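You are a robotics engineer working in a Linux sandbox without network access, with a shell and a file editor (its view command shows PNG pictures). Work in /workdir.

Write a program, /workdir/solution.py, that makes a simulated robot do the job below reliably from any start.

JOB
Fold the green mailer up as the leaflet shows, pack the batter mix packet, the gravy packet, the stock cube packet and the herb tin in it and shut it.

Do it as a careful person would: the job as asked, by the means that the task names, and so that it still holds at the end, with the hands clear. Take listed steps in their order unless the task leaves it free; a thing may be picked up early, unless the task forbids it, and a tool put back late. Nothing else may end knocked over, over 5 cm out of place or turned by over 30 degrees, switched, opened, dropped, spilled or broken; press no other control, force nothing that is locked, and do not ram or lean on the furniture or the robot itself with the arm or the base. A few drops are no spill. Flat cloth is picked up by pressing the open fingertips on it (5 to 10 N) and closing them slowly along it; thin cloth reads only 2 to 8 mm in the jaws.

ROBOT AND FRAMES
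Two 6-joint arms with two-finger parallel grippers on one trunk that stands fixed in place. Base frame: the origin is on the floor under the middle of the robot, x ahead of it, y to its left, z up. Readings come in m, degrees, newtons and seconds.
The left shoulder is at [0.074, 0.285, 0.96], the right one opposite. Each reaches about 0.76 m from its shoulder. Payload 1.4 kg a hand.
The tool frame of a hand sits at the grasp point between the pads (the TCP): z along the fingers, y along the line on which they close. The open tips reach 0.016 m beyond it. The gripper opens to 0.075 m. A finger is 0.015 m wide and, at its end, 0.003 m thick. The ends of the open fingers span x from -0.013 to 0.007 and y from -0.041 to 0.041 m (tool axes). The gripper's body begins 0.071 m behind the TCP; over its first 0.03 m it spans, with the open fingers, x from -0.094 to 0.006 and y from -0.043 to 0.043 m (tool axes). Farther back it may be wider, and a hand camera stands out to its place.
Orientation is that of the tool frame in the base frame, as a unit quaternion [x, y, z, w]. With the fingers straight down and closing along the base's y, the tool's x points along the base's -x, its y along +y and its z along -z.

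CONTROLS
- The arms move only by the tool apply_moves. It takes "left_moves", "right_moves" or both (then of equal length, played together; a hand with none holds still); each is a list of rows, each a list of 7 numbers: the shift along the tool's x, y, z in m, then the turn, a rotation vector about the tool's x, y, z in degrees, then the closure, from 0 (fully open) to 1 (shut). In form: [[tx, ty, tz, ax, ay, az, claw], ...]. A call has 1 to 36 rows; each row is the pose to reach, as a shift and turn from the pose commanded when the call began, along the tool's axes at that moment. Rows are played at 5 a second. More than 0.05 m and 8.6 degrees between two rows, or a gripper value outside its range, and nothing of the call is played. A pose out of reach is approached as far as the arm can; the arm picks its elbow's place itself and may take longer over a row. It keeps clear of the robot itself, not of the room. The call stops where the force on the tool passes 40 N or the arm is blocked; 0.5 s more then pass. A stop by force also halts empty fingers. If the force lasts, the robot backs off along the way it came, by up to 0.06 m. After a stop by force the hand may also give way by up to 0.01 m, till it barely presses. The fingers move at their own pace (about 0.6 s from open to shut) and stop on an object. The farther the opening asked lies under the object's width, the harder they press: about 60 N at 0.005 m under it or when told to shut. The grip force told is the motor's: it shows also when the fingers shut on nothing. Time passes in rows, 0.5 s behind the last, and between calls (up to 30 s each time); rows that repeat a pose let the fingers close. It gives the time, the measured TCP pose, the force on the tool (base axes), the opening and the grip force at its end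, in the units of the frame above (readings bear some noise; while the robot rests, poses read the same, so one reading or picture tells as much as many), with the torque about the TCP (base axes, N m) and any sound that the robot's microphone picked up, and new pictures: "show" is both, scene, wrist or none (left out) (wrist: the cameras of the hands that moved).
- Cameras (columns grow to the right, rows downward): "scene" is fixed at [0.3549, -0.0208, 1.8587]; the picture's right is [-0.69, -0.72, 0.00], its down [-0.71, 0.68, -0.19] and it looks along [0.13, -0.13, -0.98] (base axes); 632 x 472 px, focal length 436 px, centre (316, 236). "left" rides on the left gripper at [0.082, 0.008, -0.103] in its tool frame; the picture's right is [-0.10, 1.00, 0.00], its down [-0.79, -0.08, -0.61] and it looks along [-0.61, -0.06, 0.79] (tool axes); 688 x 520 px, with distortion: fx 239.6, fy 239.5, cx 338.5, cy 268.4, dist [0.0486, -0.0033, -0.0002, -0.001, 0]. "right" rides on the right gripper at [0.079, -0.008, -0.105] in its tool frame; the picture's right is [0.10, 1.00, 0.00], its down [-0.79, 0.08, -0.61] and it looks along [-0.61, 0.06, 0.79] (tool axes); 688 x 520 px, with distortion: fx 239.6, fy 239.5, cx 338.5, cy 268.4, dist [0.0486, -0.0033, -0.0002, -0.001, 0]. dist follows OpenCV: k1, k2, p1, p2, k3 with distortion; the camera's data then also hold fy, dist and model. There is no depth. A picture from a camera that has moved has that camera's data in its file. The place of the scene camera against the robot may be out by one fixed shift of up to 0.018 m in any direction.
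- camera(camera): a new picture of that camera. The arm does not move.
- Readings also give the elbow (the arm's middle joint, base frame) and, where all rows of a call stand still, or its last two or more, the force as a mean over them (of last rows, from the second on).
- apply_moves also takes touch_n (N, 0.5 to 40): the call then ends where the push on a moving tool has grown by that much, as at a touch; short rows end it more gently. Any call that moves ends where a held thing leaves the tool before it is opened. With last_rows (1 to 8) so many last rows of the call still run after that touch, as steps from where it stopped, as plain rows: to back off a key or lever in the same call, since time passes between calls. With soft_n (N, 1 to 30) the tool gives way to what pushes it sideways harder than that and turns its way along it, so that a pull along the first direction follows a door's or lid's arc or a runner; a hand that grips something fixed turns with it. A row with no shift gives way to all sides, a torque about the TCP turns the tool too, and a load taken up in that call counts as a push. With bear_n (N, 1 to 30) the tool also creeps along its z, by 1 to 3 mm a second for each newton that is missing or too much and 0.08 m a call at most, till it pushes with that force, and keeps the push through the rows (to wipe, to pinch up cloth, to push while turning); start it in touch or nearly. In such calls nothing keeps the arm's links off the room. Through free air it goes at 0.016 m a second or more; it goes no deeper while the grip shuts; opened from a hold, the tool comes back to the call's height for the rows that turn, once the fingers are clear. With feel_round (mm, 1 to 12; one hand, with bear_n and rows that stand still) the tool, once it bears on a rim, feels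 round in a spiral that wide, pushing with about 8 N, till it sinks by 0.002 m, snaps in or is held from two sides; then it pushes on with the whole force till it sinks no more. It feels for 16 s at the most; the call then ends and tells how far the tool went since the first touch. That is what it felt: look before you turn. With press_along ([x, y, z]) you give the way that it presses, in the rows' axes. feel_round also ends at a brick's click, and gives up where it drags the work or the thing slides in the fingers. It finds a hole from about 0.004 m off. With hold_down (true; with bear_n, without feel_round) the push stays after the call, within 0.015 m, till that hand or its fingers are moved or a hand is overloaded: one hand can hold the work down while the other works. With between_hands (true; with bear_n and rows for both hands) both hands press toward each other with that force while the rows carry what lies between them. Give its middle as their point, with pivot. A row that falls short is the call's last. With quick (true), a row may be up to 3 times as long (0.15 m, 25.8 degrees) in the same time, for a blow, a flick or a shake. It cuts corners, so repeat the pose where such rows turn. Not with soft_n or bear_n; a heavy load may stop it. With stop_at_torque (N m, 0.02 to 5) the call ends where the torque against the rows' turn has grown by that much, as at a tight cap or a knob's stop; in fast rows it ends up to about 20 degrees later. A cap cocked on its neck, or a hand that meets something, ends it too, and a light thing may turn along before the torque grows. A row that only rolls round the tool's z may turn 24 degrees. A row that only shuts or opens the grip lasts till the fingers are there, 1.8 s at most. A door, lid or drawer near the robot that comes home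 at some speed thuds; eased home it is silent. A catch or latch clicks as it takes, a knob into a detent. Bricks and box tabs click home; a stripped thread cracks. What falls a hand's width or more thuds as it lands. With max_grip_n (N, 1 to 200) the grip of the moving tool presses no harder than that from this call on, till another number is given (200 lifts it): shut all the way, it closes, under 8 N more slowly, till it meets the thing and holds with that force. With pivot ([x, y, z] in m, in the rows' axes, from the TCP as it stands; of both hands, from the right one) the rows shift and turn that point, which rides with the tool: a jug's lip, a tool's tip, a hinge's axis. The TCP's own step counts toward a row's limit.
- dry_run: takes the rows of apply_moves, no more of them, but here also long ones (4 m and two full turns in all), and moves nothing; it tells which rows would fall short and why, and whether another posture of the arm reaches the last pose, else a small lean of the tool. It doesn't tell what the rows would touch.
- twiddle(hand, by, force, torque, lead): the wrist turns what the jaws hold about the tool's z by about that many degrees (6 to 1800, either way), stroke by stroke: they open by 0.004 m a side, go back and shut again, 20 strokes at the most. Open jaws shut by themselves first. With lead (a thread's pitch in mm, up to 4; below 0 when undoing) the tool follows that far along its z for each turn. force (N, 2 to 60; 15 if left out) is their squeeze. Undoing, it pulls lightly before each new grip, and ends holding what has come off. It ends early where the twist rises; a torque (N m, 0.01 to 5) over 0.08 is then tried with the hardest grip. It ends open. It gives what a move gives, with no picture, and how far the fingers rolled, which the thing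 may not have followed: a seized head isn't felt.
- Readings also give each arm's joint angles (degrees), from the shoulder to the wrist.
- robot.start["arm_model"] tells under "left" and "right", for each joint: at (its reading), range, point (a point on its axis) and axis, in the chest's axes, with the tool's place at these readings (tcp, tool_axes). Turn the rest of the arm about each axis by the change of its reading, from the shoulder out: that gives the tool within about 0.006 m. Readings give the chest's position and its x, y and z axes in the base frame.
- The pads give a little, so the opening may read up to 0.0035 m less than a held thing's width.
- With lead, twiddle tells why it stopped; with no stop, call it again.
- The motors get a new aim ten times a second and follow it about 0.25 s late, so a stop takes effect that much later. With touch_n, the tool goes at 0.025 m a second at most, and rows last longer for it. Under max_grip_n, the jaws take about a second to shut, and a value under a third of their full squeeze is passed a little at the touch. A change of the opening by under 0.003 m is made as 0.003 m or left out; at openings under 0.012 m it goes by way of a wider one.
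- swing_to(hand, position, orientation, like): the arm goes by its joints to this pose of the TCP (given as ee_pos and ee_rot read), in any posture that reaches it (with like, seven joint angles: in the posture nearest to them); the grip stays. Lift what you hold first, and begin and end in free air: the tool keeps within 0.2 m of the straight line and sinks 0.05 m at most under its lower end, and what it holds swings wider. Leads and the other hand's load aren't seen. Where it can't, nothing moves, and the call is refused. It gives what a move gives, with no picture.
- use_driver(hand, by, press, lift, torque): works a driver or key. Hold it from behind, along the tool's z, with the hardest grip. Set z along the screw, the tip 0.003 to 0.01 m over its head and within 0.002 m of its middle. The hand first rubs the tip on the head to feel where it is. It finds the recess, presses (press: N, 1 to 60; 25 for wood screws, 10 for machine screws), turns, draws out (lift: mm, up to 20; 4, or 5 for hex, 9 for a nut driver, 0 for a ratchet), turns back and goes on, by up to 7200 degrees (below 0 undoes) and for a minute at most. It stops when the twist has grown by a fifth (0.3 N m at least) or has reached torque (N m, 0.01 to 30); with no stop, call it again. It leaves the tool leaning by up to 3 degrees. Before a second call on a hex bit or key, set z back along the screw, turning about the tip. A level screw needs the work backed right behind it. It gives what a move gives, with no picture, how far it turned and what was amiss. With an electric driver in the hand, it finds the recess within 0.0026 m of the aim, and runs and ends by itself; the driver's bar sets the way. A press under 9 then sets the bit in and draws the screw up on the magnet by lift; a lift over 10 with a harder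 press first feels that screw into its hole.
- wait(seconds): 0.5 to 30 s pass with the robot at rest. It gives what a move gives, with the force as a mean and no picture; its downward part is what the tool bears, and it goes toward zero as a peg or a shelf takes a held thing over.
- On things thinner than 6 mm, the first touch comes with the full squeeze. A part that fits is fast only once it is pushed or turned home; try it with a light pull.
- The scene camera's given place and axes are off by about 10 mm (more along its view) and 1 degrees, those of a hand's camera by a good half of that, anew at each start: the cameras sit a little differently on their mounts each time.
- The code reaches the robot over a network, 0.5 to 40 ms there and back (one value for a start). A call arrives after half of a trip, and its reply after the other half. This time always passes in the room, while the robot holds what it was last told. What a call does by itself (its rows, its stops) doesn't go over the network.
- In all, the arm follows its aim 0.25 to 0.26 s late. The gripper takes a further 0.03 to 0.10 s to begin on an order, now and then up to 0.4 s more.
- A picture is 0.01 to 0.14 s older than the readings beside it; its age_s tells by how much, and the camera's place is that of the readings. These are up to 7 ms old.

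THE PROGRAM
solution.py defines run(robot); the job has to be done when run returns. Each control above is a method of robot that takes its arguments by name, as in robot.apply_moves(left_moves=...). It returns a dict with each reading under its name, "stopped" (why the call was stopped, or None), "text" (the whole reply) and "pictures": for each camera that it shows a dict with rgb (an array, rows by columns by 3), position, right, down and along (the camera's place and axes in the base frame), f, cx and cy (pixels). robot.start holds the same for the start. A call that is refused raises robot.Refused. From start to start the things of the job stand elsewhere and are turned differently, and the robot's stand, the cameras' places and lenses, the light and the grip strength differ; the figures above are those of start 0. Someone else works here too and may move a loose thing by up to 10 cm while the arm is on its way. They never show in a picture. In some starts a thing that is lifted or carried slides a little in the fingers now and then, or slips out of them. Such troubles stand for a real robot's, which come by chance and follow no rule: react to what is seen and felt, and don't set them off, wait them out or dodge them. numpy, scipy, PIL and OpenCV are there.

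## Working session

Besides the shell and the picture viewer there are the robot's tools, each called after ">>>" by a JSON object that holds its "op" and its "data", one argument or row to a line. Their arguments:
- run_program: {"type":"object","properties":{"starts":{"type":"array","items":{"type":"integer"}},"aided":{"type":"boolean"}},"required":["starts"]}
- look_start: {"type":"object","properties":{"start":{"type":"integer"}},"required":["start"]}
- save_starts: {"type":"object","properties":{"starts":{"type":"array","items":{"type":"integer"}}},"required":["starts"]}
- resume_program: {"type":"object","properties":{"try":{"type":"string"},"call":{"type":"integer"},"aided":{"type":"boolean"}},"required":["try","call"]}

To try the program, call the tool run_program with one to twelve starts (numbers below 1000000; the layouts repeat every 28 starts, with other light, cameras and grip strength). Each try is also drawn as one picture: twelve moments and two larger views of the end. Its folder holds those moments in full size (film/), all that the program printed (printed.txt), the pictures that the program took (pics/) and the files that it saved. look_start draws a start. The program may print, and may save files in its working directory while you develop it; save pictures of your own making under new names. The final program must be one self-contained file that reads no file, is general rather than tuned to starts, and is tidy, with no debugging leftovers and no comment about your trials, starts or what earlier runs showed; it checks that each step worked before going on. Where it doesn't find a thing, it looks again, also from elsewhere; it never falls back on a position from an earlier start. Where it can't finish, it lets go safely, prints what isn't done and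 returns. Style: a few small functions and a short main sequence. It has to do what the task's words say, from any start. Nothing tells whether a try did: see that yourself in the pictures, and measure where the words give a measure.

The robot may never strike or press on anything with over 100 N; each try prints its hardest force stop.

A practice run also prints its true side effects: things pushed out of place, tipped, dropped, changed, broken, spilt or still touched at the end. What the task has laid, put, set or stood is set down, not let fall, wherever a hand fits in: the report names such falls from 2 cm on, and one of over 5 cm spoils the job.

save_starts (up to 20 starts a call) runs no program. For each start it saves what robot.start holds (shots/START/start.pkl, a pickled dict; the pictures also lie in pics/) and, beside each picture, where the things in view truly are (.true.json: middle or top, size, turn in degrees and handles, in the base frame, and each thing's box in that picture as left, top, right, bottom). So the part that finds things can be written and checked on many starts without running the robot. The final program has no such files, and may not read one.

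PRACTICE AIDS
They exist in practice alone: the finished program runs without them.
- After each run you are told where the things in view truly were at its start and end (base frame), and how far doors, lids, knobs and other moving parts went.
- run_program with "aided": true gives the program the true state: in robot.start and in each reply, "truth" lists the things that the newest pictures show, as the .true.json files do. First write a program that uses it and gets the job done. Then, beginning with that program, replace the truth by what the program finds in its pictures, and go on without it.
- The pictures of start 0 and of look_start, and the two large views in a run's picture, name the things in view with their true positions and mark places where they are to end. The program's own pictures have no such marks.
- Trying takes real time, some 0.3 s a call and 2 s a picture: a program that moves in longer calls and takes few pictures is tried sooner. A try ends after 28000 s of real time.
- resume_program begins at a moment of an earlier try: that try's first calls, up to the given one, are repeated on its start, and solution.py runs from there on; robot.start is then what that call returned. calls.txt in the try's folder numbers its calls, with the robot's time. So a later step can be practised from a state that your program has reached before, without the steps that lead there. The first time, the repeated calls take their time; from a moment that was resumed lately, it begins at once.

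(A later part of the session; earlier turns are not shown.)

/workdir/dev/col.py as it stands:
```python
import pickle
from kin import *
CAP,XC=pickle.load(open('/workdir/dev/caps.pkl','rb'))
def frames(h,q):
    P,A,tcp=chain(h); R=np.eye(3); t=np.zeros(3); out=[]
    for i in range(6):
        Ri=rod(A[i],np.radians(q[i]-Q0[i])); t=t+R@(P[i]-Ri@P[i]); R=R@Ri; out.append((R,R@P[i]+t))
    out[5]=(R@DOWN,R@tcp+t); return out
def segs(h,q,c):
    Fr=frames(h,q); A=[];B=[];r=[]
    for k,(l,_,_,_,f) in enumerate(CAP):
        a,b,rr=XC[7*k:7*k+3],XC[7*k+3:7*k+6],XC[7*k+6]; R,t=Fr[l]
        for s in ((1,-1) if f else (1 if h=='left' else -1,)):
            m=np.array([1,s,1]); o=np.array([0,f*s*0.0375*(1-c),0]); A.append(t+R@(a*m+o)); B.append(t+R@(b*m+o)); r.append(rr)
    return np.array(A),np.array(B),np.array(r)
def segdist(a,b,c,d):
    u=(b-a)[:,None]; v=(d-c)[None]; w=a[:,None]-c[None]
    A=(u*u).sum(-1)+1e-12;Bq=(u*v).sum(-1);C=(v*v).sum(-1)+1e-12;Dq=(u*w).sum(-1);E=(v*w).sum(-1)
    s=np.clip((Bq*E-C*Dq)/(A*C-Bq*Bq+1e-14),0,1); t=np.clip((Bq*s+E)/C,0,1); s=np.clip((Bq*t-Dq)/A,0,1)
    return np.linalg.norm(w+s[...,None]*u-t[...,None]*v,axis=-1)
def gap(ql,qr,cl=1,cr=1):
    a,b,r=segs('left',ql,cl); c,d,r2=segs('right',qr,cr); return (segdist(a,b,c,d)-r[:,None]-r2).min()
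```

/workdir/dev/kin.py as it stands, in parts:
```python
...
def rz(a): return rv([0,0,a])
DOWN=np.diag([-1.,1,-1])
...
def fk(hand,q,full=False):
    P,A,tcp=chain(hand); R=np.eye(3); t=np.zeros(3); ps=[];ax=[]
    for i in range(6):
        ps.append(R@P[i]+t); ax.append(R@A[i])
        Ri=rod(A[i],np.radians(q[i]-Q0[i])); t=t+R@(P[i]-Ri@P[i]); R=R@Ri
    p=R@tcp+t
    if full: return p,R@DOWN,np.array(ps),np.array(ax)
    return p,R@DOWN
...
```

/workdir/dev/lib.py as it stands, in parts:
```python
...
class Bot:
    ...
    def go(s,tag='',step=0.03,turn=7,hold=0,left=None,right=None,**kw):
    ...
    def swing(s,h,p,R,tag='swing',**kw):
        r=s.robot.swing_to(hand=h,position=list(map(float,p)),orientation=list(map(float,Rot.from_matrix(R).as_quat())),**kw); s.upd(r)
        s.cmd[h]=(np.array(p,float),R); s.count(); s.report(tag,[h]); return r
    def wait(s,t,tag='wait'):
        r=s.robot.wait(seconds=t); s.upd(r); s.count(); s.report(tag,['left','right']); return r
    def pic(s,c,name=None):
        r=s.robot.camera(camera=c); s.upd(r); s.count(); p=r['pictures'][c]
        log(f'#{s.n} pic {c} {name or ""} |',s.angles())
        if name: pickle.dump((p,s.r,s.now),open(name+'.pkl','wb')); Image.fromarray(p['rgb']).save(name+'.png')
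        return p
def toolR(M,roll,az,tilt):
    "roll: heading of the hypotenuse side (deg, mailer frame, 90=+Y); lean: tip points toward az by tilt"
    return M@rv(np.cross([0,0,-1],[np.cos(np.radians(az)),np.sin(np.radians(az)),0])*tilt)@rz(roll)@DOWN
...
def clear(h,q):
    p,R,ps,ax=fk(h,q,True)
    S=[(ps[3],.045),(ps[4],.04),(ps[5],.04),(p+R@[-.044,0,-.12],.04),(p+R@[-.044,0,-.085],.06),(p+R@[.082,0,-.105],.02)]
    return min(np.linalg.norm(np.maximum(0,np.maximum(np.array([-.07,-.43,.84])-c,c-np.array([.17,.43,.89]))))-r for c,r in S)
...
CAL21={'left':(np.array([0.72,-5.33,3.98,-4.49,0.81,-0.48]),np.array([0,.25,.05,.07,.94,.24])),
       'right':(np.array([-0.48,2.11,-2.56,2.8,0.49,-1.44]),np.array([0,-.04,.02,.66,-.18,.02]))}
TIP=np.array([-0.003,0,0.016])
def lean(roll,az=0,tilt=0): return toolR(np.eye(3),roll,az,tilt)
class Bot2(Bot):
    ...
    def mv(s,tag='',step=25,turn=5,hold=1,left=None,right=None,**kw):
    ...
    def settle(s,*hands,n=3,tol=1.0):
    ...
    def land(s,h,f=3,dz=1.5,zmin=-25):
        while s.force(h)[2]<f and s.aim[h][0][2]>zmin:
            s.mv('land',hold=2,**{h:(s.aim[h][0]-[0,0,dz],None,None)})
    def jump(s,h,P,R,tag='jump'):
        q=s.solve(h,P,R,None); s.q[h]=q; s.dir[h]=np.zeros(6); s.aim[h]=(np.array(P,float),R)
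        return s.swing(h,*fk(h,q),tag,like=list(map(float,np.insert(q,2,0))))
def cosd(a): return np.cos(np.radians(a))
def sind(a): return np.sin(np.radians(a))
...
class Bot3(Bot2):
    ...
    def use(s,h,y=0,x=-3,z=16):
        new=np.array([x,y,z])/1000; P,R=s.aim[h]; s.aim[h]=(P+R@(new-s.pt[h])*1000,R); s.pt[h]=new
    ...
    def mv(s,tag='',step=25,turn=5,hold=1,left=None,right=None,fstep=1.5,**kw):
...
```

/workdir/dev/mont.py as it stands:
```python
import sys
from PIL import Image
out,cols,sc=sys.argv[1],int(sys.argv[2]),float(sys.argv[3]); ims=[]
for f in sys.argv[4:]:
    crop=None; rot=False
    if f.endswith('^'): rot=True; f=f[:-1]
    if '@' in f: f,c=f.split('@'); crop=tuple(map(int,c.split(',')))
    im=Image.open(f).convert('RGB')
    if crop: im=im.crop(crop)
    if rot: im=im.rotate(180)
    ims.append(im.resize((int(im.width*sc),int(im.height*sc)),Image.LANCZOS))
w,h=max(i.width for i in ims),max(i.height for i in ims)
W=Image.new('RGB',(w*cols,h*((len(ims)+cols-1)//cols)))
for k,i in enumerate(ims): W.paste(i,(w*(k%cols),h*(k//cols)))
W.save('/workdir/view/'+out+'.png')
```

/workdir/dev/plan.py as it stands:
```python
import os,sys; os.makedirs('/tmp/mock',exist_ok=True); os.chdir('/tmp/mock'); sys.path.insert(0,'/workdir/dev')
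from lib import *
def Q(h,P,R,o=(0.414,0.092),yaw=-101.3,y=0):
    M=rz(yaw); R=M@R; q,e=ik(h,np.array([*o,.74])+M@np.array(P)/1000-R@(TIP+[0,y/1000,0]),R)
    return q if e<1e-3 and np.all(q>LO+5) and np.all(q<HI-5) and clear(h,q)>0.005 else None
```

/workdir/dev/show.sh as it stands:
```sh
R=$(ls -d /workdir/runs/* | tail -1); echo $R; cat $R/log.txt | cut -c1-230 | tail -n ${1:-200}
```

>>> {"op": "run_program", "data": {
  "starts": [21],
  "aided": true
}}

```text
start 21: the program ran to its end; ended at 70 s after 36 calls; force stops 0; side effects: kit box is still touched; picture: runs/022_start21/film.png
truly, at the start (base frame, m): green mailer middle [0.414, 0.092, 0.741], turned -101.0 degrees; batter mix packet middle [0.533, -0.244, 0.755], turned -33.0 degrees; green mailer inside top [0.418, 0.091, 0.743], turned -101.0 degrees; gravy packet middle [0.489, -0.304, 0.754], turned -38.0 degrees; stock cube packet middle [0.445, -0.363, 0.753], turned -34.0 degrees; herb tin middle [0.401, -0.423, 0.754], turned -39.0 degrees; green mailer right front ear middle [0.291, -0.021, 0.741], turned to -0.0 degrees (shut 90.0, open 0.0); green mailer front wall middle [0.317, 0.112, 0.741], turned to 0.0 degrees (shut 90.0, open 0.0); green mailer right outer wall middle [0.386, -0.046, 0.741], turned to 0.0 degrees (shut 90.0, open 0.0); green mailer right wall top middle [0.378, -0.081, 0.741], turned to 0.0 degrees (shut 90.0, open 0.0); green mailer right inner wall middle [0.371, -0.116, 0.741], turned to 0.0 degrees (shut 90.0, open 0.0); green mailer right back ear middle [0.483, -0.06, 0.741], turned to 0.0 degrees (shut 90.0, open 0.0); small steel tray middle [0.469, -0.331, 0.746], turned -36.0 degrees; green mailer left front ear middle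 [0.345, 0.243, 0.741], turned to -0.0 degrees (shut 90.0, open 0.0); green mailer back wall middle [0.511, 0.072, 0.741], turned to -0.0 degrees (shut 90.0, open 0.0); green mailer left outer wall middle [0.442, 0.23, 0.741], turned to 0.0 degrees (shut 90.0, open 0.0)
truly, at the end (base frame, m): green mailer middle [0.414, 0.092, 0.741], turned -102.0 degrees; batter mix packet middle [0.533, -0.244, 0.755], turned -33.0 degrees; green mailer inside top [0.418, 0.091, 0.743], turned -102.0 degrees; gravy packet middle [0.489, -0.304, 0.754], turned -38.0 degrees; stock cube packet middle [0.445, -0.363, 0.753], turned -34.0 degrees; herb tin middle [0.401, -0.423, 0.754], turned -39.0 degrees; green mailer back wall middle [0.511, 0.072, 0.741], turned to 0.0 degrees (shut 90.0, open 0.0); green mailer front wall middle [0.317, 0.111, 0.742], turned to 1.0 degrees (shut 90.0, open 0.0); green mailer right outer wall middle [0.386, -0.046, 0.742], turned to 0.0 degrees (shut 90.0, open 0.0); green mailer right back ear middle [0.483, -0.06, 0.742], turned to 0.0 degrees (shut 90.0, open 0.0); green mailer left front ear middle [0.345, 0.243, 0.742], turned to -0.0 degrees (shut 90.0, open 0.0); green mailer left outer wall middle [0.442, 0.23, 0.742], turned to 0.0 degrees (shut 90.0, open 0.0); green mailer left back ear middle [0.536, 0.204, 0.742], turned to 0.0 degrees (shut 90.0, open 0.0); green mailer lid middle [0.606, 0.053, 0.741], turned to -0.0 degrees (shut 90.0, open 0.0); green mailer right wall top middle [0.378, -0.082, 0.742], turned to -0.0 degrees (shut 90.0, open 0.0); green mailer right front ear middle [0.291, -0.021, 0.742], turned to 0.0 degrees (shut 90.0, open 0.0)
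truly, parts that move: green mailer right front ear turns from 90 (shut) to 0 (open) degrees: -0 at the start, -0 to -0 on the way, 0 at the end; green mailer front wall turns from 90 (shut) to 0 (open) degrees: 0 at the start, 0 to 1.7 on the way, 1 at the end; green mailer right outer wall turns from 90 (shut) to 0 (open) degrees: 0 at the start, 0 to 0 on the way, 0 at the end; green mailer right wall top turns from 90 (shut) to 0 (open) degrees: 0 at the start, 0 to 0 on the way, -0 at the end; green mailer right inner wall turns from 90 (shut) to 0 (open) degrees: 0 at the start, 0 to 0 on the way, 0 at the end; green mailer right back ear turns from 90 (shut) to 0 (open) degrees: 0 at the start, 0 to 0 on the way, 0 at the end; green mailer left front ear turns from 90 (shut) to 0 (open) degrees: -0 at the start, -0 to -0 on the way, -0 at the end; green mailer back wall turns from 90 (shut) to 0 (open) degrees: -0 at the start, -0 to -0 on the way, 0 at the end
```

```bash
cd /workdir; dev/show.sh; R=$(ls -d runs/* | tail -1); python3 dev/mont.py m 4 1.1 $R/{a,a20,a40,e}.png@150,130,530,420^
```

```text
/workdir/runs/022_start21
#1 jump | l(-26 -160.1 117.6) e(-1 -10 -2) r(-2 1 -4) F(1 0 1) g75 | M(0 0 1 y0 t0)   
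#2 jump | r(49 34.0 110.1) e(9 -6 -10) r(1 -2 1) F(2 -2 0) g75 | M(0 0 1 y0 t0)   
#3  | l(-25 -145.3 16.3) e(0 -3 -4) r(-1 0 0) F(1 -1 0) g0 | r(2 27.3 15.8) e(2 -3 -4) r(0 -1 0) F(3 -3 0) g0 | M(0 0 1 y0 t0)   
#4  | r(-3 31.8 6.0) e(-3 2 3) r(1 0 0) F(0 1 0) g0 | M(0 0 1 y0 t0)   
#5 hold | r(-1 32.7 0.0) e(-1 3 -3) r(1 -1 0) F(-1 0 16) g0 | M(0 0 1 y0 t0)   
#6  | l(-26 -140.5 5.5) e(-1 -3 -1) r(0 0 0) F(1 0 1) g0 | M(0 0 1 y0 t0)   
#7 settle | l(-25 -139.5 5.5) e(0 -1 -1) r(0 0 0) F(0 -1 -1) g0 | M(0 0 1 y0 t0)   
#8 settle | l(-25 -138.6 5.8) e(0 -1 -1) r(0 0 0) F(0 1 -2) g0 | M(0 0 1 y0 t0)   
#9 land | l(-26 -138.2 5.7) e(-1 0 0) r(0 0 0) F(0 0 -1) g0 | M(0 0 1 y0 t0)   
#10 land | l(-26 -136.5 6.0) e(-1 1 1) r(0 0 0) F(-1 -1 0) g0 | M(0 0 1 y0 t0)   
#11 land | l(-26 -137.9 3.5) e(-1 0 0) r(0 0 0) F(0 -2 5) g0 | M(0 0 1 y0 t0)   
#12 pre | l(-25 -131.9 4.5) e(0 6 1) r(1 0 0) F(1 -3 1) g0 | r(-1 31.0 0.3) e(-1 1 -3) r(1 0 0) F(-1 3 17) g0 | M(0 0 1 y-1 t0)   
#13 pre | l(-24 -131.2 4.7) e(1 7 1) r(1 0 0) F(0 -6 1) g0 | r(-1 30.5 0.3) e(-1 0 -3) r(1 0 0) F(0 4 18) g0 | M(0 0 1 y-1 t0)   
#14 pre | l(-24 -130.4 4.8) e(1 8 1) r(2 0 0) F(0 -7 1) g0 | r(-1 29.9 0.3) e(-1 0 -3) r(0 0 0) F(3 1 16) g0 | M(0 0 1 y-1 t0)   
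#15 pic left a | 
#16 arc3 | l(-24 -130.4 6.9) e(1 8 -1) r(2 0 0) F(0 -7 -1) g0 | M(0 0 1 y-1 t0) F=1.7  
#17 arc7 | l(-10 -64.2 39.9) e(15 73 27) r(15 -3 2) F(0 1 0) g0 | M(0 0 1 y-1 t0) F=1  
#18 arc10 | l(-12 -63.7 41.2) e(13 73 25) r(15 -3 2) F(0 0 -2) g0 | M(0 0 1 y-1 t0) F=1  
#19 arc15 | l(-13 -60.7 45.9) e(12 75 23) r(15 -3 2) F(0 -1 -1) g0 | M(0 0 1 y-1 t0) F=1  
#20 arc20 | l(-16 -61.1 47.9) e(9 73 19) r(15 -2 2) F(1 -2 1) g0 | M(0 0 1 y-1 t0) F=1  
#21 pic left a20 | F=1
#22 arc25 | l(-17 -60.4 48.3) e(8 71 14) r(14 -2 2) F(0 -2 0) g0 | M(0 0 1 y-1 t0) F=1  
#23 arc30 | l(-18 -60.0 51.2) e(7 68 11) r(14 -1 3) F(0 -1 2) g0 | M(0 0 1 y-1 t0) F=1  
#24 arc35 | l(-19 -60.3 52.5) e(6 65 7) r(14 -1 2) F(1 -1 0) g0 | M(0 0 1 y-1 t0) F=1  
#25 arc40 | l(-22 -59.1 53.9) e(3 62 4) r(13 -1 2) F(0 -3 0) g0 | M(0 0 1 y-1 t0) F=1  
#26 pic left a40 | F=1
#27 arc45 | l(-22 -56.9 54.7) e(3 60 0) r(12 0 2) F(-1 -1 0) g0 | M(0 0 1 y-1 t0) F=1  
#28 arc50 | l(-23 -56.4 55.6) e(2 56 -3) r(12 0 2) F(0 -1 0) g0 | M(0 0 1 y-1 t0) F=1  
#29 arc55 | l(-23 -55.3 56.0) e(2 52 -7) r(11 0 2) F(0 -2 0) g0 | M(0 0 1 y-1 t0) F=1  
#30 arc60 | l(-25 -54.5 55.5) e(0 48 -10) r(11 0 2) F(-1 -3 0) g0 | M(0 0 1 y-1 t0) F=1  
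#31 rel | l(-27 -101.7 63.8) e(-2 1 -2) r(0 0 0) F(-1 -1 -1) g0 | M(0 0 1 y-1 t0) F=1  
#32 rel | l(-26 -159.5 68.1) e(-1 0 -2) r(0 0 0) F(0 2 -1) g0 | M(0 0 1 y-1 t0) F=1  
#33 wait | l(-26 -159.1 68.0) e(-1 1 -2) r(0 0 0) F(-1 2 -1) g0 | r(-1 29.6 0.4) e(-1 0 -3) r(0 0 0) F(2 1 16) g0 | M(0 0 1 y-1 t0) F=1  
#34 wait | l(-26 -159.1 68.0) e(-1 1 -2) r(0 0 0) F(0 1 1) g0 | r(-1 29.6 0.3) e(-1 0 -3) r(0 0 0) F(1 0 16) g0 | M(0 0 1 y-1 t0) F=1  
#35 wait | l(-26 -159.1 68.0) e(-1 1 -2) r(0 0 0) F(0 0 -1) g0 | r(-1 29.5 0.3) e(-1 0 -3) r(0 0 0) F(2 0 16) g0 | M(0 0 1 y-1 t0) F=1  
#36 pic left e | F=1
```

```bash
cd /workdir; cat > /tmp/a.py <<'E'
import sys; sys.path.insert(0,'/workdir/dev')
from plan import *
rng=np.random.default_rng(0); best={}
for it in range(6000):
    pr=np.array([rng.uniform(.3,.42),rng.uniform(-.1,.0),rng.uniform(.8,.9)]); Rr=toolR(np.eye(3),rng.uniform(-90,90),rng.uniform(0,360),rng.uniform(0,30))
    c=pr+Rr@[.08,-.0086,-.105]; al=Rr@[-.61,.06,.79]
    v=al+rng.normal(0,.35,3); v/=np.linalg.norm(v); tipp=c+v*0.055
    kind=rng.integers(3); ax=[np.array([0,1,0]),np.array([0,-1,0]),np.array([1,0,0])][kind]
    z=np.cross(v,rng.normal(size=3)); z/=np.linalg.norm(z)
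    if z[1]>0: z=-z
    a=-v; Rl=np.c_[np.cross(a*ax[1],z),a*ax[1],z] if kind<2 else np.c_[a,np.cross(z,a),z]
    ql,e=ik('left',tipp-Rl@TIP,Rl)
    if e>1e-3 or np.any(ql<LO+5) or np.any(ql>HI-5) or clear('left',ql)<.01: continue
    qr,e=ik('right',pr,Rr)
    if e>1e-3 or np.any(qr<LO+5) or np.any(qr>HI-5) or clear('right',qr)<.01: continue
    if min(fk('left',ql,True)[2][3:,2].min(),(fk('left',ql)[0]+Rl@[-.094,0,-.08])[2],(fk('left',ql)[0]+Rl@[.1,0,-.1])[2])<.8: continue
    g=gap(ql,qr,1,0)
    k=min(kind,1) if kind<2 else 2
    if g>best.get(kind,(0,))[0]: best[kind]=(g,ql,qr)
for k,v in best.items(): print(k,v)
pickle.dump(best,open('/workdir/dev/best.pkl','wb'))
E
time python3 /tmp/a.py
```

```text
1 (np.float64(0.04083099594541449), array([ 82.7721,  -9.6448, 154.0263, -21.7352, 148.9646,  84.1964]), array([ 53.0667,  46.9602,  67.6269,  81.1602, 112.8575,  20.2299]))
2 (np.float64(0.04816346769209145), array([ 11.1041,  33.7532, 115.263 ,  31.0688,  12.4158,  30.2742]), array([ 42.4499,  31.2915,  99.5465,  50.0176,  90.249 , 107.4095]))
0 (np.float64(0.04340915497801285), array([21.3651, 53.3224, 89.8748, 77.2159, 12.9791, 87.4705]), array([ 33.2246,  25.4463, 108.5135,  46.177 ,  90.3917, 102.6849]))
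real	0m56.627s
user	0m56.727s
sys	0m0.060s
```

```bash
cd /workdir; cat > solution.py <<'E'
import sys; sys.path.insert(0,'/workdir/dev')
from lib import *
def run(robot):
    b=Bot3(robot); best=pickle.load(open('/workdir/dev/best.pkl','rb'))
    for k in (2,0):
        g,ql,qr=best[k]
        b.swing('left',(.33,.3,.92),DOWN)
        b.swing('right',*fk('right',qr-CAL21['right'][0]))
        p,R=fk('left',ql-CAL21['left'][0]); b.swing('left',p-R@[0,0,.06],R)
        for j,(d,c) in enumerate(((0,1),(.008,.8))):
            b.go(left=(p+R@[0,0,d],R,c),hold=3); b.pic('right',f'k{k}{j}')
        b.go(left=(p-R@[0,0,.06],R,1))
E
```

```text
(no output)
```

>>> {"op": "resume_program", "data": {
  "try": "017_start21",
  "call": 1,
  "aided": true
}}

```text
start 21: the program crashed; ended at 11 s after 11 calls; force stops 0; side effects: none; picture: runs/023_start21/film.png
truly, at the start (base frame, m): green mailer middle [0.414, 0.092, 0.741], turned -101.0 degrees; batter mix packet middle [0.533, -0.244, 0.755], turned -33.0 degrees; green mailer inside top [0.418, 0.091, 0.743], turned -101.0 degrees; gravy packet middle [0.489, -0.304, 0.754], turned -38.0 degrees; stock cube packet middle [0.445, -0.363, 0.753], turned -34.0 degrees; herb tin middle [0.401, -0.423, 0.754], turned -39.0 degrees; green mailer right front ear middle [0.291, -0.021, 0.741], turned to -0.0 degrees (shut 90.0, open 0.0); green mailer front wall middle [0.317, 0.112, 0.741], turned to 0.0 degrees (shut 90.0, open 0.0); green mailer right outer wall middle [0.386, -0.046, 0.741], turned to 0.0 degrees (shut 90.0, open 0.0); green mailer right wall top middle [0.378, -0.081, 0.741], turned to 0.0 degrees (shut 90.0, open 0.0); green mailer right inner wall middle [0.371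, -0.116, 0.741], turned to 0.0 degrees (shut 90.0, open 0.0); green mailer right back ear middle [0.483, -0.06, 0.741], turned to 0.0 degrees (shut 90.0, open 0.0); small steel tray middle [0.469, -0.331, 0.746], turned -36.0 degrees; green mailer left front ear middle [0.345, 0.243, 0.741], turned to -0.0 degrees (shut 90.0, open 0.0); green mailer back wall middle [0.511, 0.072, 0.741], turned to -0.0 degrees (shut 90.0, open 0.0); green mailer left outer wall middle [0.442, 0.23, 0.741], turned to 0.0 degrees (shut 90.0, open 0.0)
truly, at the end (base frame, m): green mailer middle [0.414, 0.092, 0.741], turned -101.0 degrees; batter mix packet middle [0.533, -0.244, 0.755], turned -33.0 degrees; green mailer inside top [0.418, 0.091, 0.743], turned -101.0 degrees; gravy packet middle [0.489, -0.304, 0.754], turned -38.0 degrees; stock cube packet middle [0.445, -0.363, 0.753], turned -34.0 degrees; herb tin middle [0.401, -0.423, 0.754], turned -39.0 degrees; green mailer right wall top middle [0.378, -0.081, 0.741], turned to 0.0 degrees (shut 90.0, open 0.0); green mailer right inner wall middle [0.371, -0.116, 0.741], turned to 0.0 degrees (shut 90.0, open 0.0); green mailer right outer wall middle [0.386, -0.046, 0.741], turned to 0.0 degrees (shut 90.0, open 0.0); green mailer right front ear middle [0.291, -0.021, 0.741], turned to -0.0 degrees (shut 90.0, open 0.0); green mailer right back ear middle [0.483, -0.06, 0.741], turned to 0.0 degrees (shut 90.0, open 0.0); green mailer left front ear middle [0.345, 0.243, 0.741], turned to -0.0 degrees (shut 90.0, open 0.0); green mailer front wall middle [0.317, 0.112, 0.741], turned to 0.0 degrees (shut 90.0, open 0.0); green mailer left wall top middle [0.449, 0.265, 0.741], turned to 0.0 degrees (shut 90.0,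 open 0.0); green mailer left inner wall middle [0.456, 0.3, 0.741], turned to 0.0 degrees (shut 90.0, open 0.0); green mailer left outer wall middle [0.442, 0.23, 0.741], turned to 0.0 degrees (shut 90.0, open 0.0)
truly, parts that move: green mailer right front ear turns from 90 (shut) to 0 (open) degrees: -0 at the start, -0 to -0 on the way, -0 at the end; green mailer front wall turns from 90 (shut) to 0 (open) degrees: 0 at the start, 0 to 0 on the way, 0 at the end; green mailer right outer wall turns from 90 (shut) to 0 (open) degrees: 0 at the start, 0 to 0 on the way, 0 at the end; green mailer right wall top turns from 90 (shut) to 0 (open) degrees: 0 at the start, 0 to 0 on the way, 0 at the end; green mailer right inner wall turns from 90 (shut) to 0 (open) degrees: 0 at the start, 0 to 0 on the way, 0 at the end; green mailer right back ear turns from 90 (shut) to 0 (open) degrees: 0 at the start, 0 to 0 on the way, 0 at the end; green mailer left front ear turns from 90 (shut) to 0 (open) degrees: -0 at the start, -0 to -0 on the way, -0 at the end; green mailer back wall turns from 90 (shut) to 0 (open) degrees: -0 at the start, -0 to -0 on the way, -0 at the end
Traceback (most recent call last):
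  File "solution.py", line 9, in run
    p,R=fk('left',ql-CAL21['left'][0]); b.swing('left',p-R@[0,0,.06],R)
                                        ~~~~~~~^^^^^^^^^^^^^^^^^^^^^^^^
  File "/workdir/dev/lib.py", line 73, in swing
    r=s.robot.swing_to(hand=h,position=list(map(float,p)),orientation=list(map(float,Rot.from_matrix(R).as_quat())),**kw); s.upd(r)
Refused: it found no way there; nothing moved
```

```bash
cd /workdir; dev/show.sh | grep '!'; R=$(ls -d runs/* | tail -1); python3 dev/mont.py m 2 1.3 $R/k{20,21,00,01}.png
```

```text
Traceback (most recent call last):
  File "/workdir/dev/mont.py", line 8, in <module>
    im=Image.open(f).convert('RGB')
       ~~~~~~~~~~^^^
FileNotFoundError: [Errno 2] No such file or directory: 'runs/023_start21/k00.png'
```

View /workdir/view/m.png

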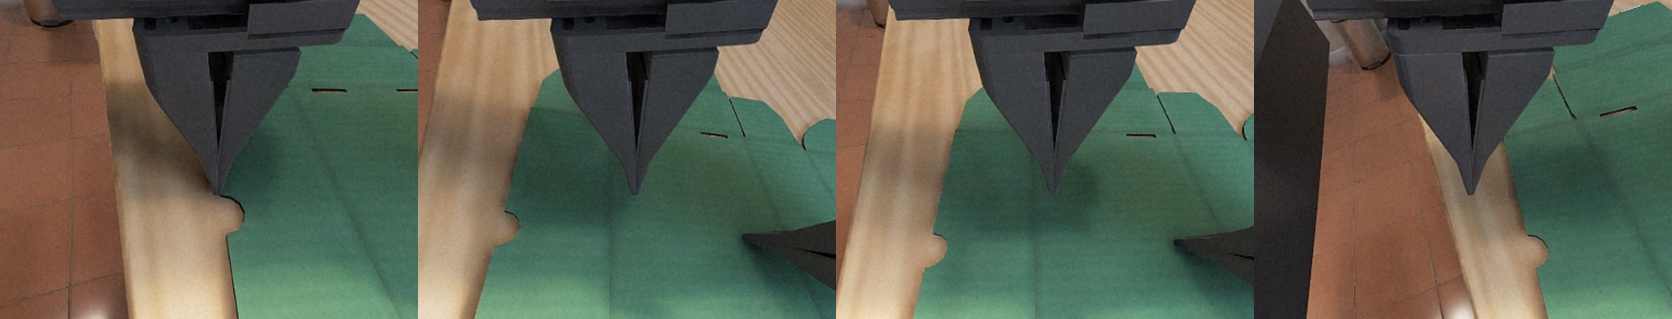

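```bash
cd /workdir; R=runs/023_start21; python3 dev/mont.py m 2 1.3 $R/k{20,21}.png
```

```text
(no output)
```

View /workdir/view/m.png

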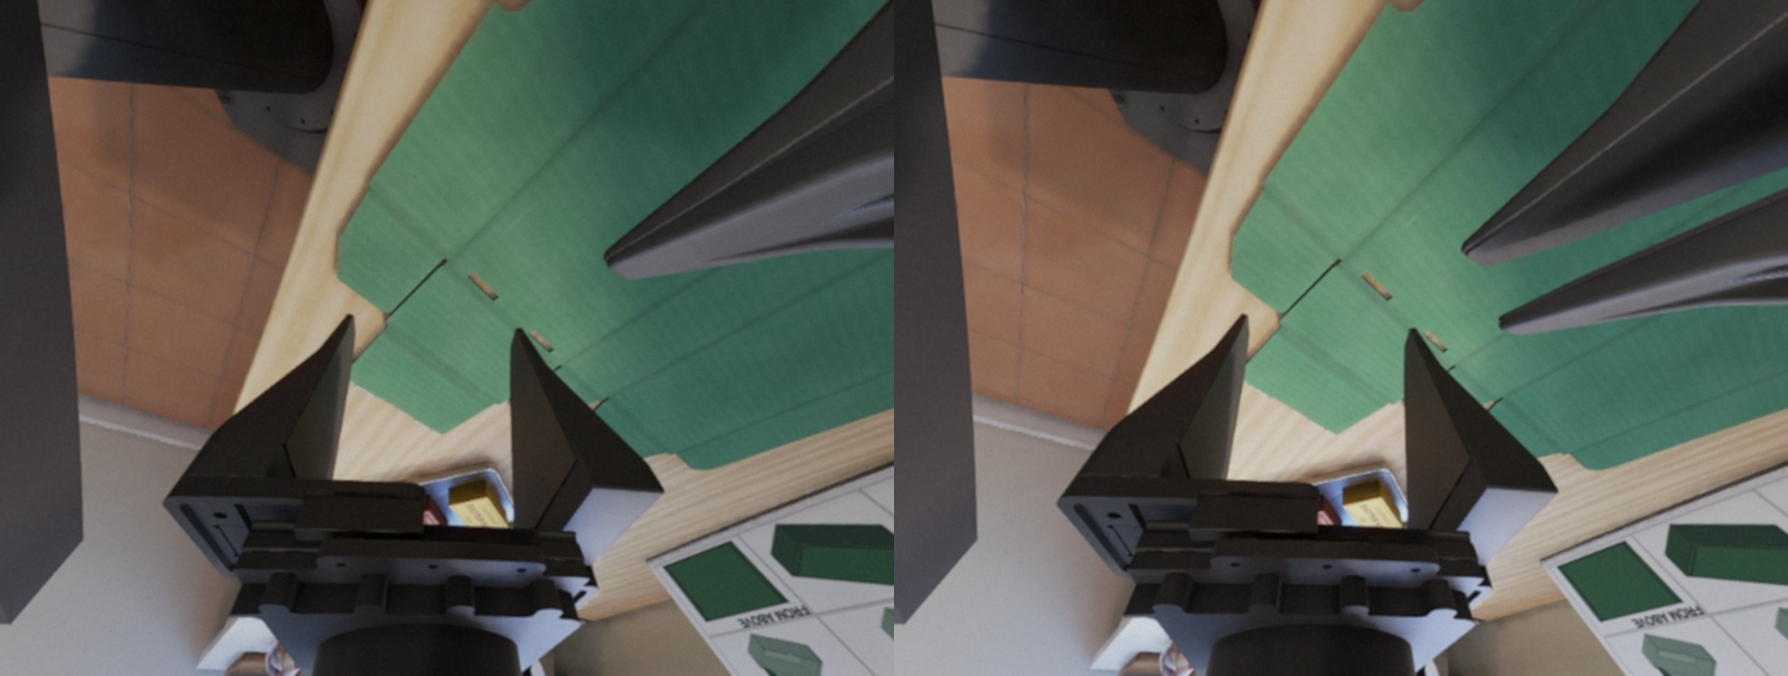

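```bash
cd /workdir; cat > solution.py <<'E'
import sys; sys.path.insert(0,'/workdir/dev')
from lib import *
def run(robot):
    b=Bot3(robot); best=pickle.load(open('/workdir/dev/best.pkl','rb'))
    g,ql,qr=best[2]
    b.swing('left',(.33,.3,.92),DOWN)
    b.swing('right',*fk('right',qr-CAL21['right'][0]))
    p,R=fk('left',ql-CAL21['left'][0]); b.swing('left',p-R@[0,0,.06],R)
    for j,a in enumerate((-30,-60,-90)):
        b.go(left=(p+R@[0,0,.008],R@rz(a),1),hold=3); b.pic('right',f'k{j}')
E
python3 dev/mock.py 21
```

```text
short 8 left 0.024 [ 11.  32. 130.  21.  12. 118.]
mock done 9 calls 6 s
```

>>> {"op": "resume_program", "data": {
  "try": "017_start21",
  "call": 1,
  "aided": true
}}

```text
start 21: the program ran to its end; ended at 11 s after 9 calls; force stops 0; side effects: none; picture: runs/024_start21/film.png
truly, at the start (base frame, m): green mailer middle [0.414, 0.092, 0.741], turned -101.0 degrees; batter mix packet middle [0.533, -0.244, 0.755], turned -33.0 degrees; green mailer inside top [0.418, 0.091, 0.743], turned -101.0 degrees; gravy packet middle [0.489, -0.304, 0.754], turned -38.0 degrees; stock cube packet middle [0.445, -0.363, 0.753], turned -34.0 degrees; herb tin middle [0.401, -0.423, 0.754], turned -39.0 degrees; green mailer right front ear middle [0.291, -0.021, 0.741], turned to -0.0 degrees (shut 90.0, open 0.0); green mailer front wall middle [0.317, 0.112, 0.741], turned to 0.0 degrees (shut 90.0, open 0.0); green mailer right outer wall middle [0.386, -0.046, 0.741], turned to 0.0 degrees (shut 90.0, open 0.0); green mailer right wall top middle [0.378, -0.081, 0.741], turned to 0.0 degrees (shut 90.0, open 0.0); green mailer right inner wall middle [0.371, -0.116, 0.741], turned to 0.0 degrees (shut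 90.0, open 0.0); green mailer right back ear middle [0.483, -0.06, 0.741], turned to 0.0 degrees (shut 90.0, open 0.0); small steel tray middle [0.469, -0.331, 0.746], turned -36.0 degrees; green mailer left front ear middle [0.345, 0.243, 0.741], turned to -0.0 degrees (shut 90.0, open 0.0); green mailer back wall middle [0.511, 0.072, 0.741], turned to -0.0 degrees (shut 90.0, open 0.0); green mailer left outer wall middle [0.442, 0.23, 0.741], turned to 0.0 degrees (shut 90.0, open 0.0)
truly, at the end (base frame, m): green mailer middle [0.414, 0.092, 0.741], turned -101.0 degrees; batter mix packet middle [0.533, -0.244, 0.755], turned -33.0 degrees; green mailer inside top [0.418, 0.091, 0.743], turned -101.0 degrees; gravy packet middle [0.489, -0.304, 0.754], turned -38.0 degrees; stock cube packet middle [0.445, -0.363, 0.753], turned -34.0 degrees; herb tin middle [0.401, -0.423, 0.754], turned -39.0 degrees; green mailer right front ear middle [0.291, -0.021, 0.741], turned to -0.0 degrees (shut 90.0, open 0.0); green mailer right outer wall middle [0.386, -0.046, 0.741], turned to 0.0 degrees (shut 90.0, open 0.0); green mailer right wall top middle [0.378, -0.081, 0.741], turned to 0.0 degrees (shut 90.0, open 0.0); green mailer front wall middle [0.317, 0.112, 0.741], turned to 0.0 degrees (shut 90.0, open 0.0); green mailer right inner wall middle [0.371, -0.116, 0.741], turned to 0.0 degrees (shut 90.0, open 0.0); green mailer right back ear middle [0.483, -0.06, 0.741], turned to 0.0 degrees (shut 90.0, open 0.0); green mailer back wall middle [0.511, 0.072, 0.741], turned to -0.0 degrees (shut 90.0, open 0.0); green mailer left front ear middle [0.345, 0.243, 0.741], turned to -0.0 degrees (shut 90.0, open 0.0); green mailer left outer wall middle [0.442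, 0.23, 0.741], turned to 0.0 degrees (shut 90.0, open 0.0); green mailer left wall top middle [0.449, 0.265, 0.741], turned to 0.0 degrees (shut 90.0, open 0.0)
truly, parts that move: green mailer right front ear turns from 90 (shut) to 0 (open) degrees: -0 at the start, -0 to -0 on the way, -0 at the end; green mailer front wall turns from 90 (shut) to 0 (open) degrees: 0 at the start, 0 to 0 on the way, 0 at the end; green mailer right outer wall turns from 90 (shut) to 0 (open) degrees: 0 at the start, 0 to 0 on the way, 0 at the end; green mailer right wall top turns from 90 (shut) to 0 (open) degrees: 0 at the start, 0 to 0 on the way, 0 at the end; green mailer right inner wall turns from 90 (shut) to 0 (open) degrees: 0 at the start, 0 to 0 on the way, 0 at the end; green mailer right back ear turns from 90 (shut) to 0 (open) degrees: 0 at the start, 0 to 0 on the way, 0 at the end; green mailer left front ear turns from 90 (shut) to 0 (open) degrees: -0 at the start, -0 to -0 on the way, -0 at the end; green mailer back wall turns from 90 (shut) to 0 (open) degrees: -0 at the start, -0 to -0 on the way, -0 at the end
```

```bash
cd /workdir; dev/show.sh | grep '!'; R=$(ls -d runs/* | tail -1); python3 dev/mont.py m 2 3.2 runs/023_start21/k21.png@420,130,688,290 $R/k{0,1,2}.png@420,130,688,290
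```

```text
   SHORT! ['left : row 5 (row 5: joint 6 at its end (1 is at the shoulder); short by 0.002 m and 3.0 degrees)']
```

View /workdir/view/m.png

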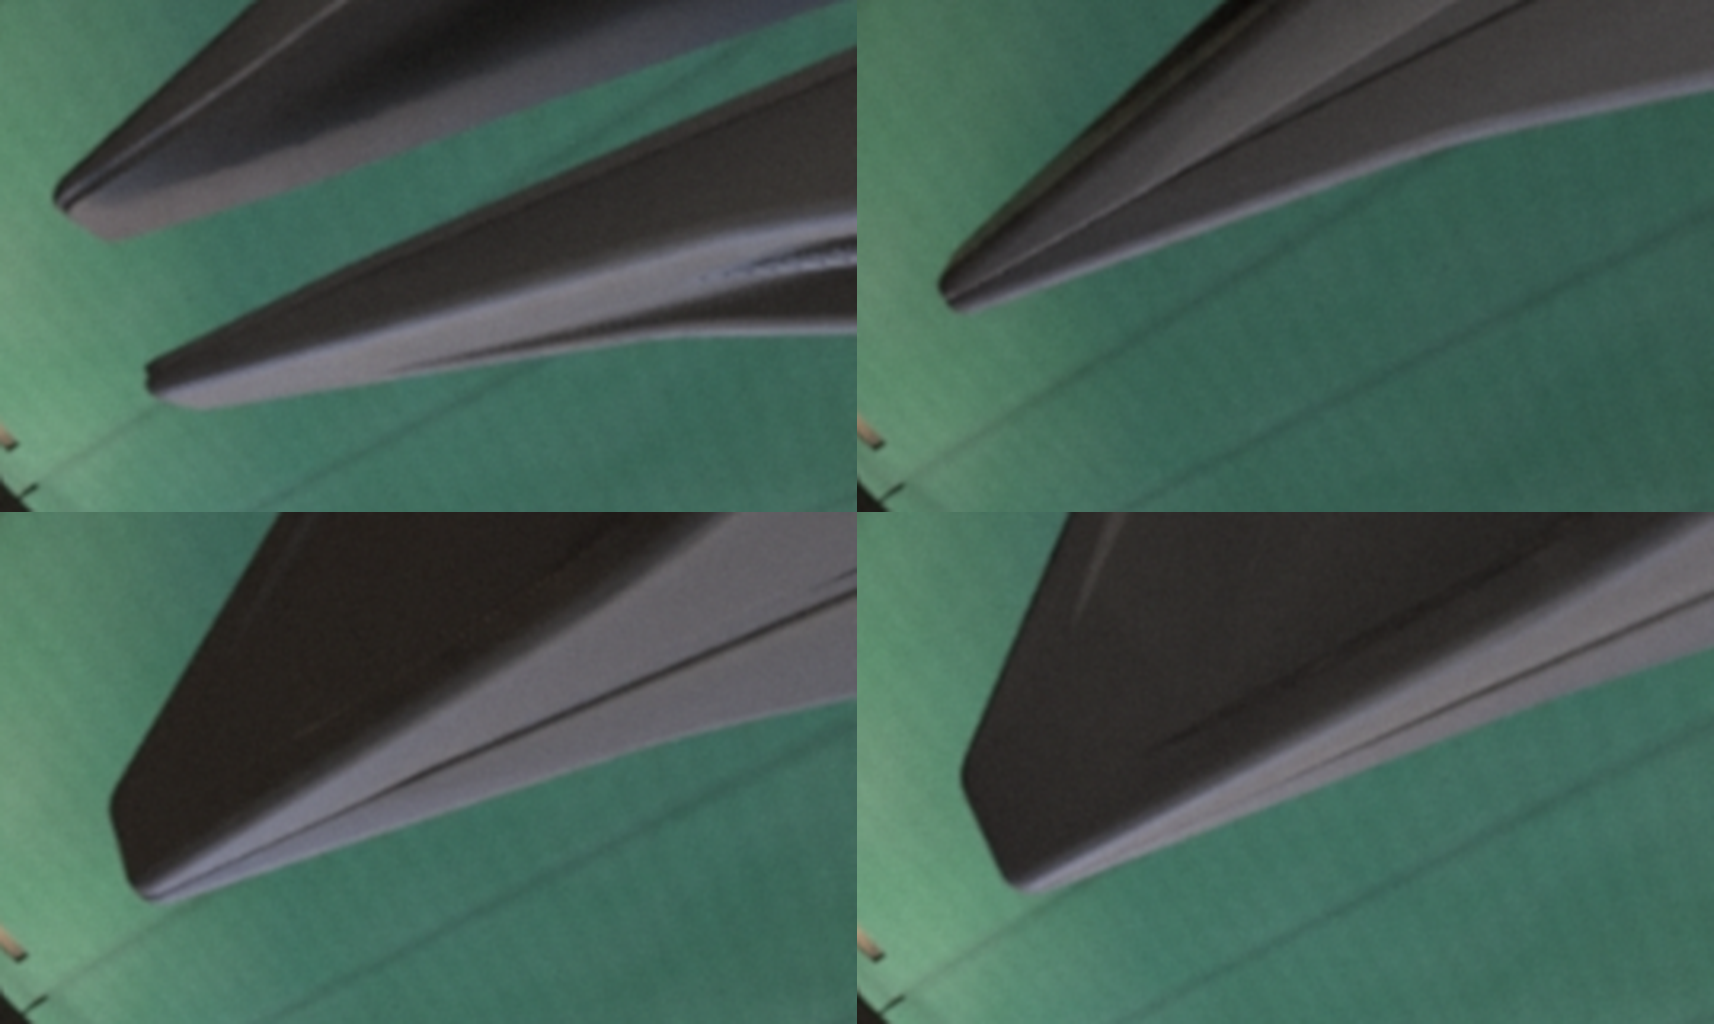

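```bash
cd /workdir; cat > solution.py <<'E'
import sys; sys.path.insert(0,'/workdir/dev')
from lib import *
def run(robot):
    b=Bot3(robot); b.M=rz(-101.3)
    Rl=lean(70,30,15); Rr=lean(90,180,60)
    sg=np.sign((Rr@[0,1,0])[0]); b.use('right',38.5*sg,0)
    b.jump('left',(0,0,120),Rl)
    b.jump('right',(255,0,100),Rr)
    b.mv(right=((255,0,20),Rr,0),left=((0,0,20),Rl,1),hold=2)
    b.mv(step=5,left=((0,0,5),Rl,1))
    b.mv('hold',left=(None,None,None,(0,0,-15)))
    b.mv(step=3,right=((251,0,7),Rr,0)); b.settle('right',n=2)
    b.land('right',f=2.5,dz=2)
    b.pic('right','a')
    for f in (2,4,6,8,10,12):
        b.mv('pre',right=(None,None,None,(-f,0,-1)))
    b.pic('right','b'); b.pic('left','c')
E
python3 dev/mock.py 21; grep '!' /tmp/mock/log.txt | uniq | head -20
```

```text
mock done 33 calls 33 s
```

>>> {"op": "run_program", "data": {
  "starts": [21],
  "aided": true
}}

```text
start 21: the program ran to its end; ended at 24 s after 22 calls; force stops 0; side effects: kit box is still touched; kit box right inner is still touched; picture: runs/025_start21/film.png
truly, at the start (base frame, m): green mailer middle [0.414, 0.092, 0.741], turned -101.0 degrees; batter mix packet middle [0.533, -0.244, 0.755], turned -33.0 degrees; green mailer inside top [0.418, 0.091, 0.743], turned -101.0 degrees; gravy packet middle [0.489, -0.304, 0.754], turned -38.0 degrees; stock cube packet middle [0.445, -0.363, 0.753], turned -34.0 degrees; herb tin middle [0.401, -0.423, 0.754], turned -39.0 degrees; green mailer right front ear middle [0.291, -0.021, 0.741], turned to -0.0 degrees (shut 90.0, open 0.0); green mailer front wall middle [0.317, 0.112, 0.741], turned to 0.0 degrees (shut 90.0, open 0.0); green mailer right outer wall middle [0.386, -0.046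, 0.741], turned to 0.0 degrees (shut 90.0, open 0.0); green mailer right wall top middle [0.378, -0.081, 0.741], turned to 0.0 degrees (shut 90.0, open 0.0); green mailer right inner wall middle [0.371, -0.116, 0.741], turned to 0.0 degrees (shut 90.0, open 0.0); green mailer right back ear middle [0.483, -0.06, 0.741], turned to 0.0 degrees (shut 90.0, open 0.0); small steel tray middle [0.469, -0.331, 0.746], turned -36.0 degrees; green mailer left front ear middle [0.345, 0.243, 0.741], turned to -0.0 degrees (shut 90.0, open 0.0); green mailer back wall middle [0.511, 0.072, 0.741], turned to -0.0 degrees (shut 90.0, open 0.0); green mailer left outer wall middle [0.442, 0.23, 0.741], turned to 0.0 degrees (shut 90.0, open 0.0)
truly, at the end (base frame, m): green mailer middle [0.414, 0.092, 0.741], turned -101.0 degrees; batter mix packet middle [0.533, -0.244, 0.755], turned -33.0 degrees; green mailer inside top [0.418, 0.091, 0.743], turned -101.0 degrees; gravy packet middle [0.489, -0.304, 0.754], turned -38.0 degrees; stock cube packet middle [0.445, -0.363, 0.753], turned -34.0 degrees; herb tin middle [0.401, -0.423, 0.754], turned -39.0 degrees; green mailer right inner wall middle [0.371, -0.116, 0.742], turned to 0.0 degrees (shut 90.0, open 0.0); green mailer right wall top middle [0.378, -0.081, 0.742], turned to 0.0 degrees (shut 90.0, open 0.0); green mailer front wall middle [0.317, 0.112, 0.741], turned to 0.0 degrees (shut 90.0, open 0.0); green mailer back wall middle [0.511, 0.072, 0.741], turned to 0.0 degrees (shut 90.0, open 0.0); green mailer right outer wall middle [0.386, -0.046, 0.742], turned to 0.0 degrees (shut 90.0, open 0.0); green mailer left outer wall middle [0.442, 0.23, 0.741], turned to 0.0 degrees (shut 90.0, open 0.0); green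 mailer right back ear middle [0.483, -0.06, 0.741], turned to 0.0 degrees (shut 90.0, open 0.0); green mailer right front ear middle [0.291, -0.021, 0.742], turned to 0.0 degrees (shut 90.0, open 0.0); green mailer left front ear middle [0.345, 0.243, 0.741], turned to 0.0 degrees (shut 90.0, open 0.0); green mailer left back ear middle [0.536, 0.205, 0.741], turned to 0.0 degrees (shut 90.0, open 0.0)
truly, parts that move: green mailer right front ear turns from 90 (shut) to 0 (open) degrees: -0 at the start, -0 to -0 on the way, 0 at the end; green mailer front wall turns from 90 (shut) to 0 (open) degrees: 0 at the start, 0 to 0 on the way, 0 at the end; green mailer right outer wall turns from 90 (shut) to 0 (open) degrees: 0 at the start, 0 to 0 on the way, 0 at the end; green mailer right wall top turns from 90 (shut) to 0 (open) degrees: 0 at the start, 0 to 0 on the way, 0 at the end; green mailer right inner wall turns from 90 (shut) to 0 (open) degrees: 0 at the start, 0 to 0 on the way, 0 at the end; green mailer right back ear turns from 90 (shut) to 0 (open) degrees: 0 at the start, 0 to 0 on the way, 0 at the end; green mailer left front ear turns from 90 (shut) to 0 (open) degrees: -0 at the start, -0 to -0 on the way, 0 at the end; green mailer back wall turns from 90 (shut) to 0 (open) degrees: -0 at the start, -0 to -0 on the way, 0 at the end
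```

```bash
cd /workdir; dev/show.sh; R=$(ls -d runs/* | tail -1); python3 dev/mont.py m 3 1.4 $R/{a,b}.png@150,130,530,420^ $R/c.png@0,130,380,420^
```

```text
/workdir/runs/025_start21
#1 jump | l(-9 -2.7 125.4) e(-9 -3 5) r(-1 2 6) F(0 0 2) g75 | M(0 0 1 y0 t0)   
#2 jump | r(265 -7.7 92.1) e(10 -8 -8) r(-2 -5 0) F(-1 1 0) g75 | M(0 0 1 y0 t0)   
#3  | l(-3 -1.7 13.9) e(-3 -2 -6) r(-1 1 1) F(0 0 0) g0 | r(256 -0.7 15.8) e(1 -1 -4) r(0 -1 0) F(0 1 1) g75 | M(0 0 1 y0 t0)   
#4  | l(-3 0.9 7.4) e(-3 1 2) r(0 1 1) F(0 -1 2) g0 | M(0 0 1 y0 t0)   
#5 hold | l(-4 0.3 6.1) e(-4 0 1) r(0 1 1) F(-1 -1 19) g0 | M(0 0 1 y0 t0)   
#6  | r(253 0.4 4.3) e(2 0 -3) r(0 -1 0) F(1 0 2) g75 | M(0 0 1 y0 t0)   
#7 settle | r(253 0.4 4.4) e(2 0 -3) r(0 -1 0) F(0 -1 1) g75 | M(0 0 1 y0 t0)   
#8 settle | r(251 -0.9 6.5) e(0 -1 0) r(0 0 0) F(0 0 0) g75 | M(0 0 1 y0 t0)   
#9 land | r(251 -3.5 3.1) e(0 -3 -2) r(-1 0 0) F(0 -2 1) g75 | M(0 0 1 y0 t0)   
#10 land | r(251 -1.6 1.4) e(0 -2 -2) r(0 0 0) F(0 -1 2) g75 | M(0 0 1 y0 t0)   
#11 land | r(251 -1.8 -0.1) e(0 -2 -1) r(0 0 0) F(1 -1 0) g75 | M(0 0 1 y0 t0)   
#12 land | r(251 -2.0 -0.6) e(0 -2 0) r(0 0 0) F(2 -1 3) g75 | M(0 0 1 y0 t0)   
#13 land | r(250 -2.0 -0.8) e(-1 -2 2) r(-1 1 0) F(2 -1 3) g75 | M(0 0 1 y0 t0)   
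#14 pic right a | 
#15 pre | r(250 -2.0 -0.7) e(-1 -2 2) r(-1 1 0) F(2 -2 2) g75 | M(0 0 1 y0 t0)   
#16 pre | r(246 -3.0 -0.2) e(-5 -3 3) r(0 1 1) F(1 -1 1) g75 | M(0 0 1 y0 t0)   
#17 pre | r(245 -2.7 -0.4) e(-6 -3 3) r(0 1 1) F(3 0 2) g75 | M(0 0 1 y0 t0)   
#18 pre | r(245 -2.4 -0.1) e(-6 -2 3) r(0 1 1) F(4 -2 1) g75 | M(0 0 1 y0 t0)   
#19 pre | r(244 -1.7 0.5) e(-7 -2 3) r(0 1 1) F(7 -1 2) g75 | M(0 0 1 y0 t0)   
#20 pre | r(244 -1.8 0.8) e(-7 -2 4) r(0 1 1) F(8 -1 2) g75 | M(0 0 1 y0 t0)   
#21 pic right b | 
#22 pic left c | 
```

View /workdir/view/m.png

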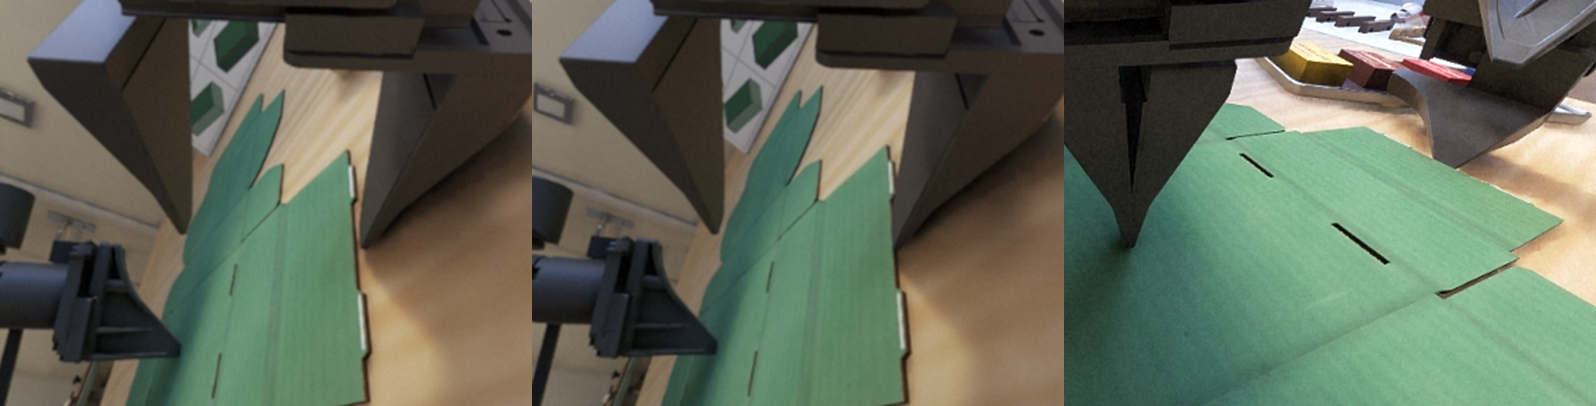

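```bash
cd /workdir; cat > solution.py <<'E'
import sys; sys.path.insert(0,'/workdir/dev')
from lib import *
def run(robot):
    b=Bot3(robot,'/workdir/runs/025_start21/st/18.pkl')
    for a in (4,8,12,16,20,25,30,35,40,45,50,55,60,65,70):
        f=7; g=min(2.5,a/12)
        b.mv(f'arc{a}',step=2,right=((178+67*cosd(a),0,-1+67*sind(a)),lean(90,180,60-a*0.8),None,(-f*cosd(a)-g*sind(a),0,-f*sind(a)+g*cosd(a))))
        if a in(30,60): b.pic('right',f'a{a}')
    b.mv('rel',step=10,right=(None,None,None,(0,0,0)))
    b.mv('rel',step=5,right=((260,0,60),None,None))
    b.wait(1); b.wait(20)
    b.pic('right','e')
E
```

```text
(no output)
```

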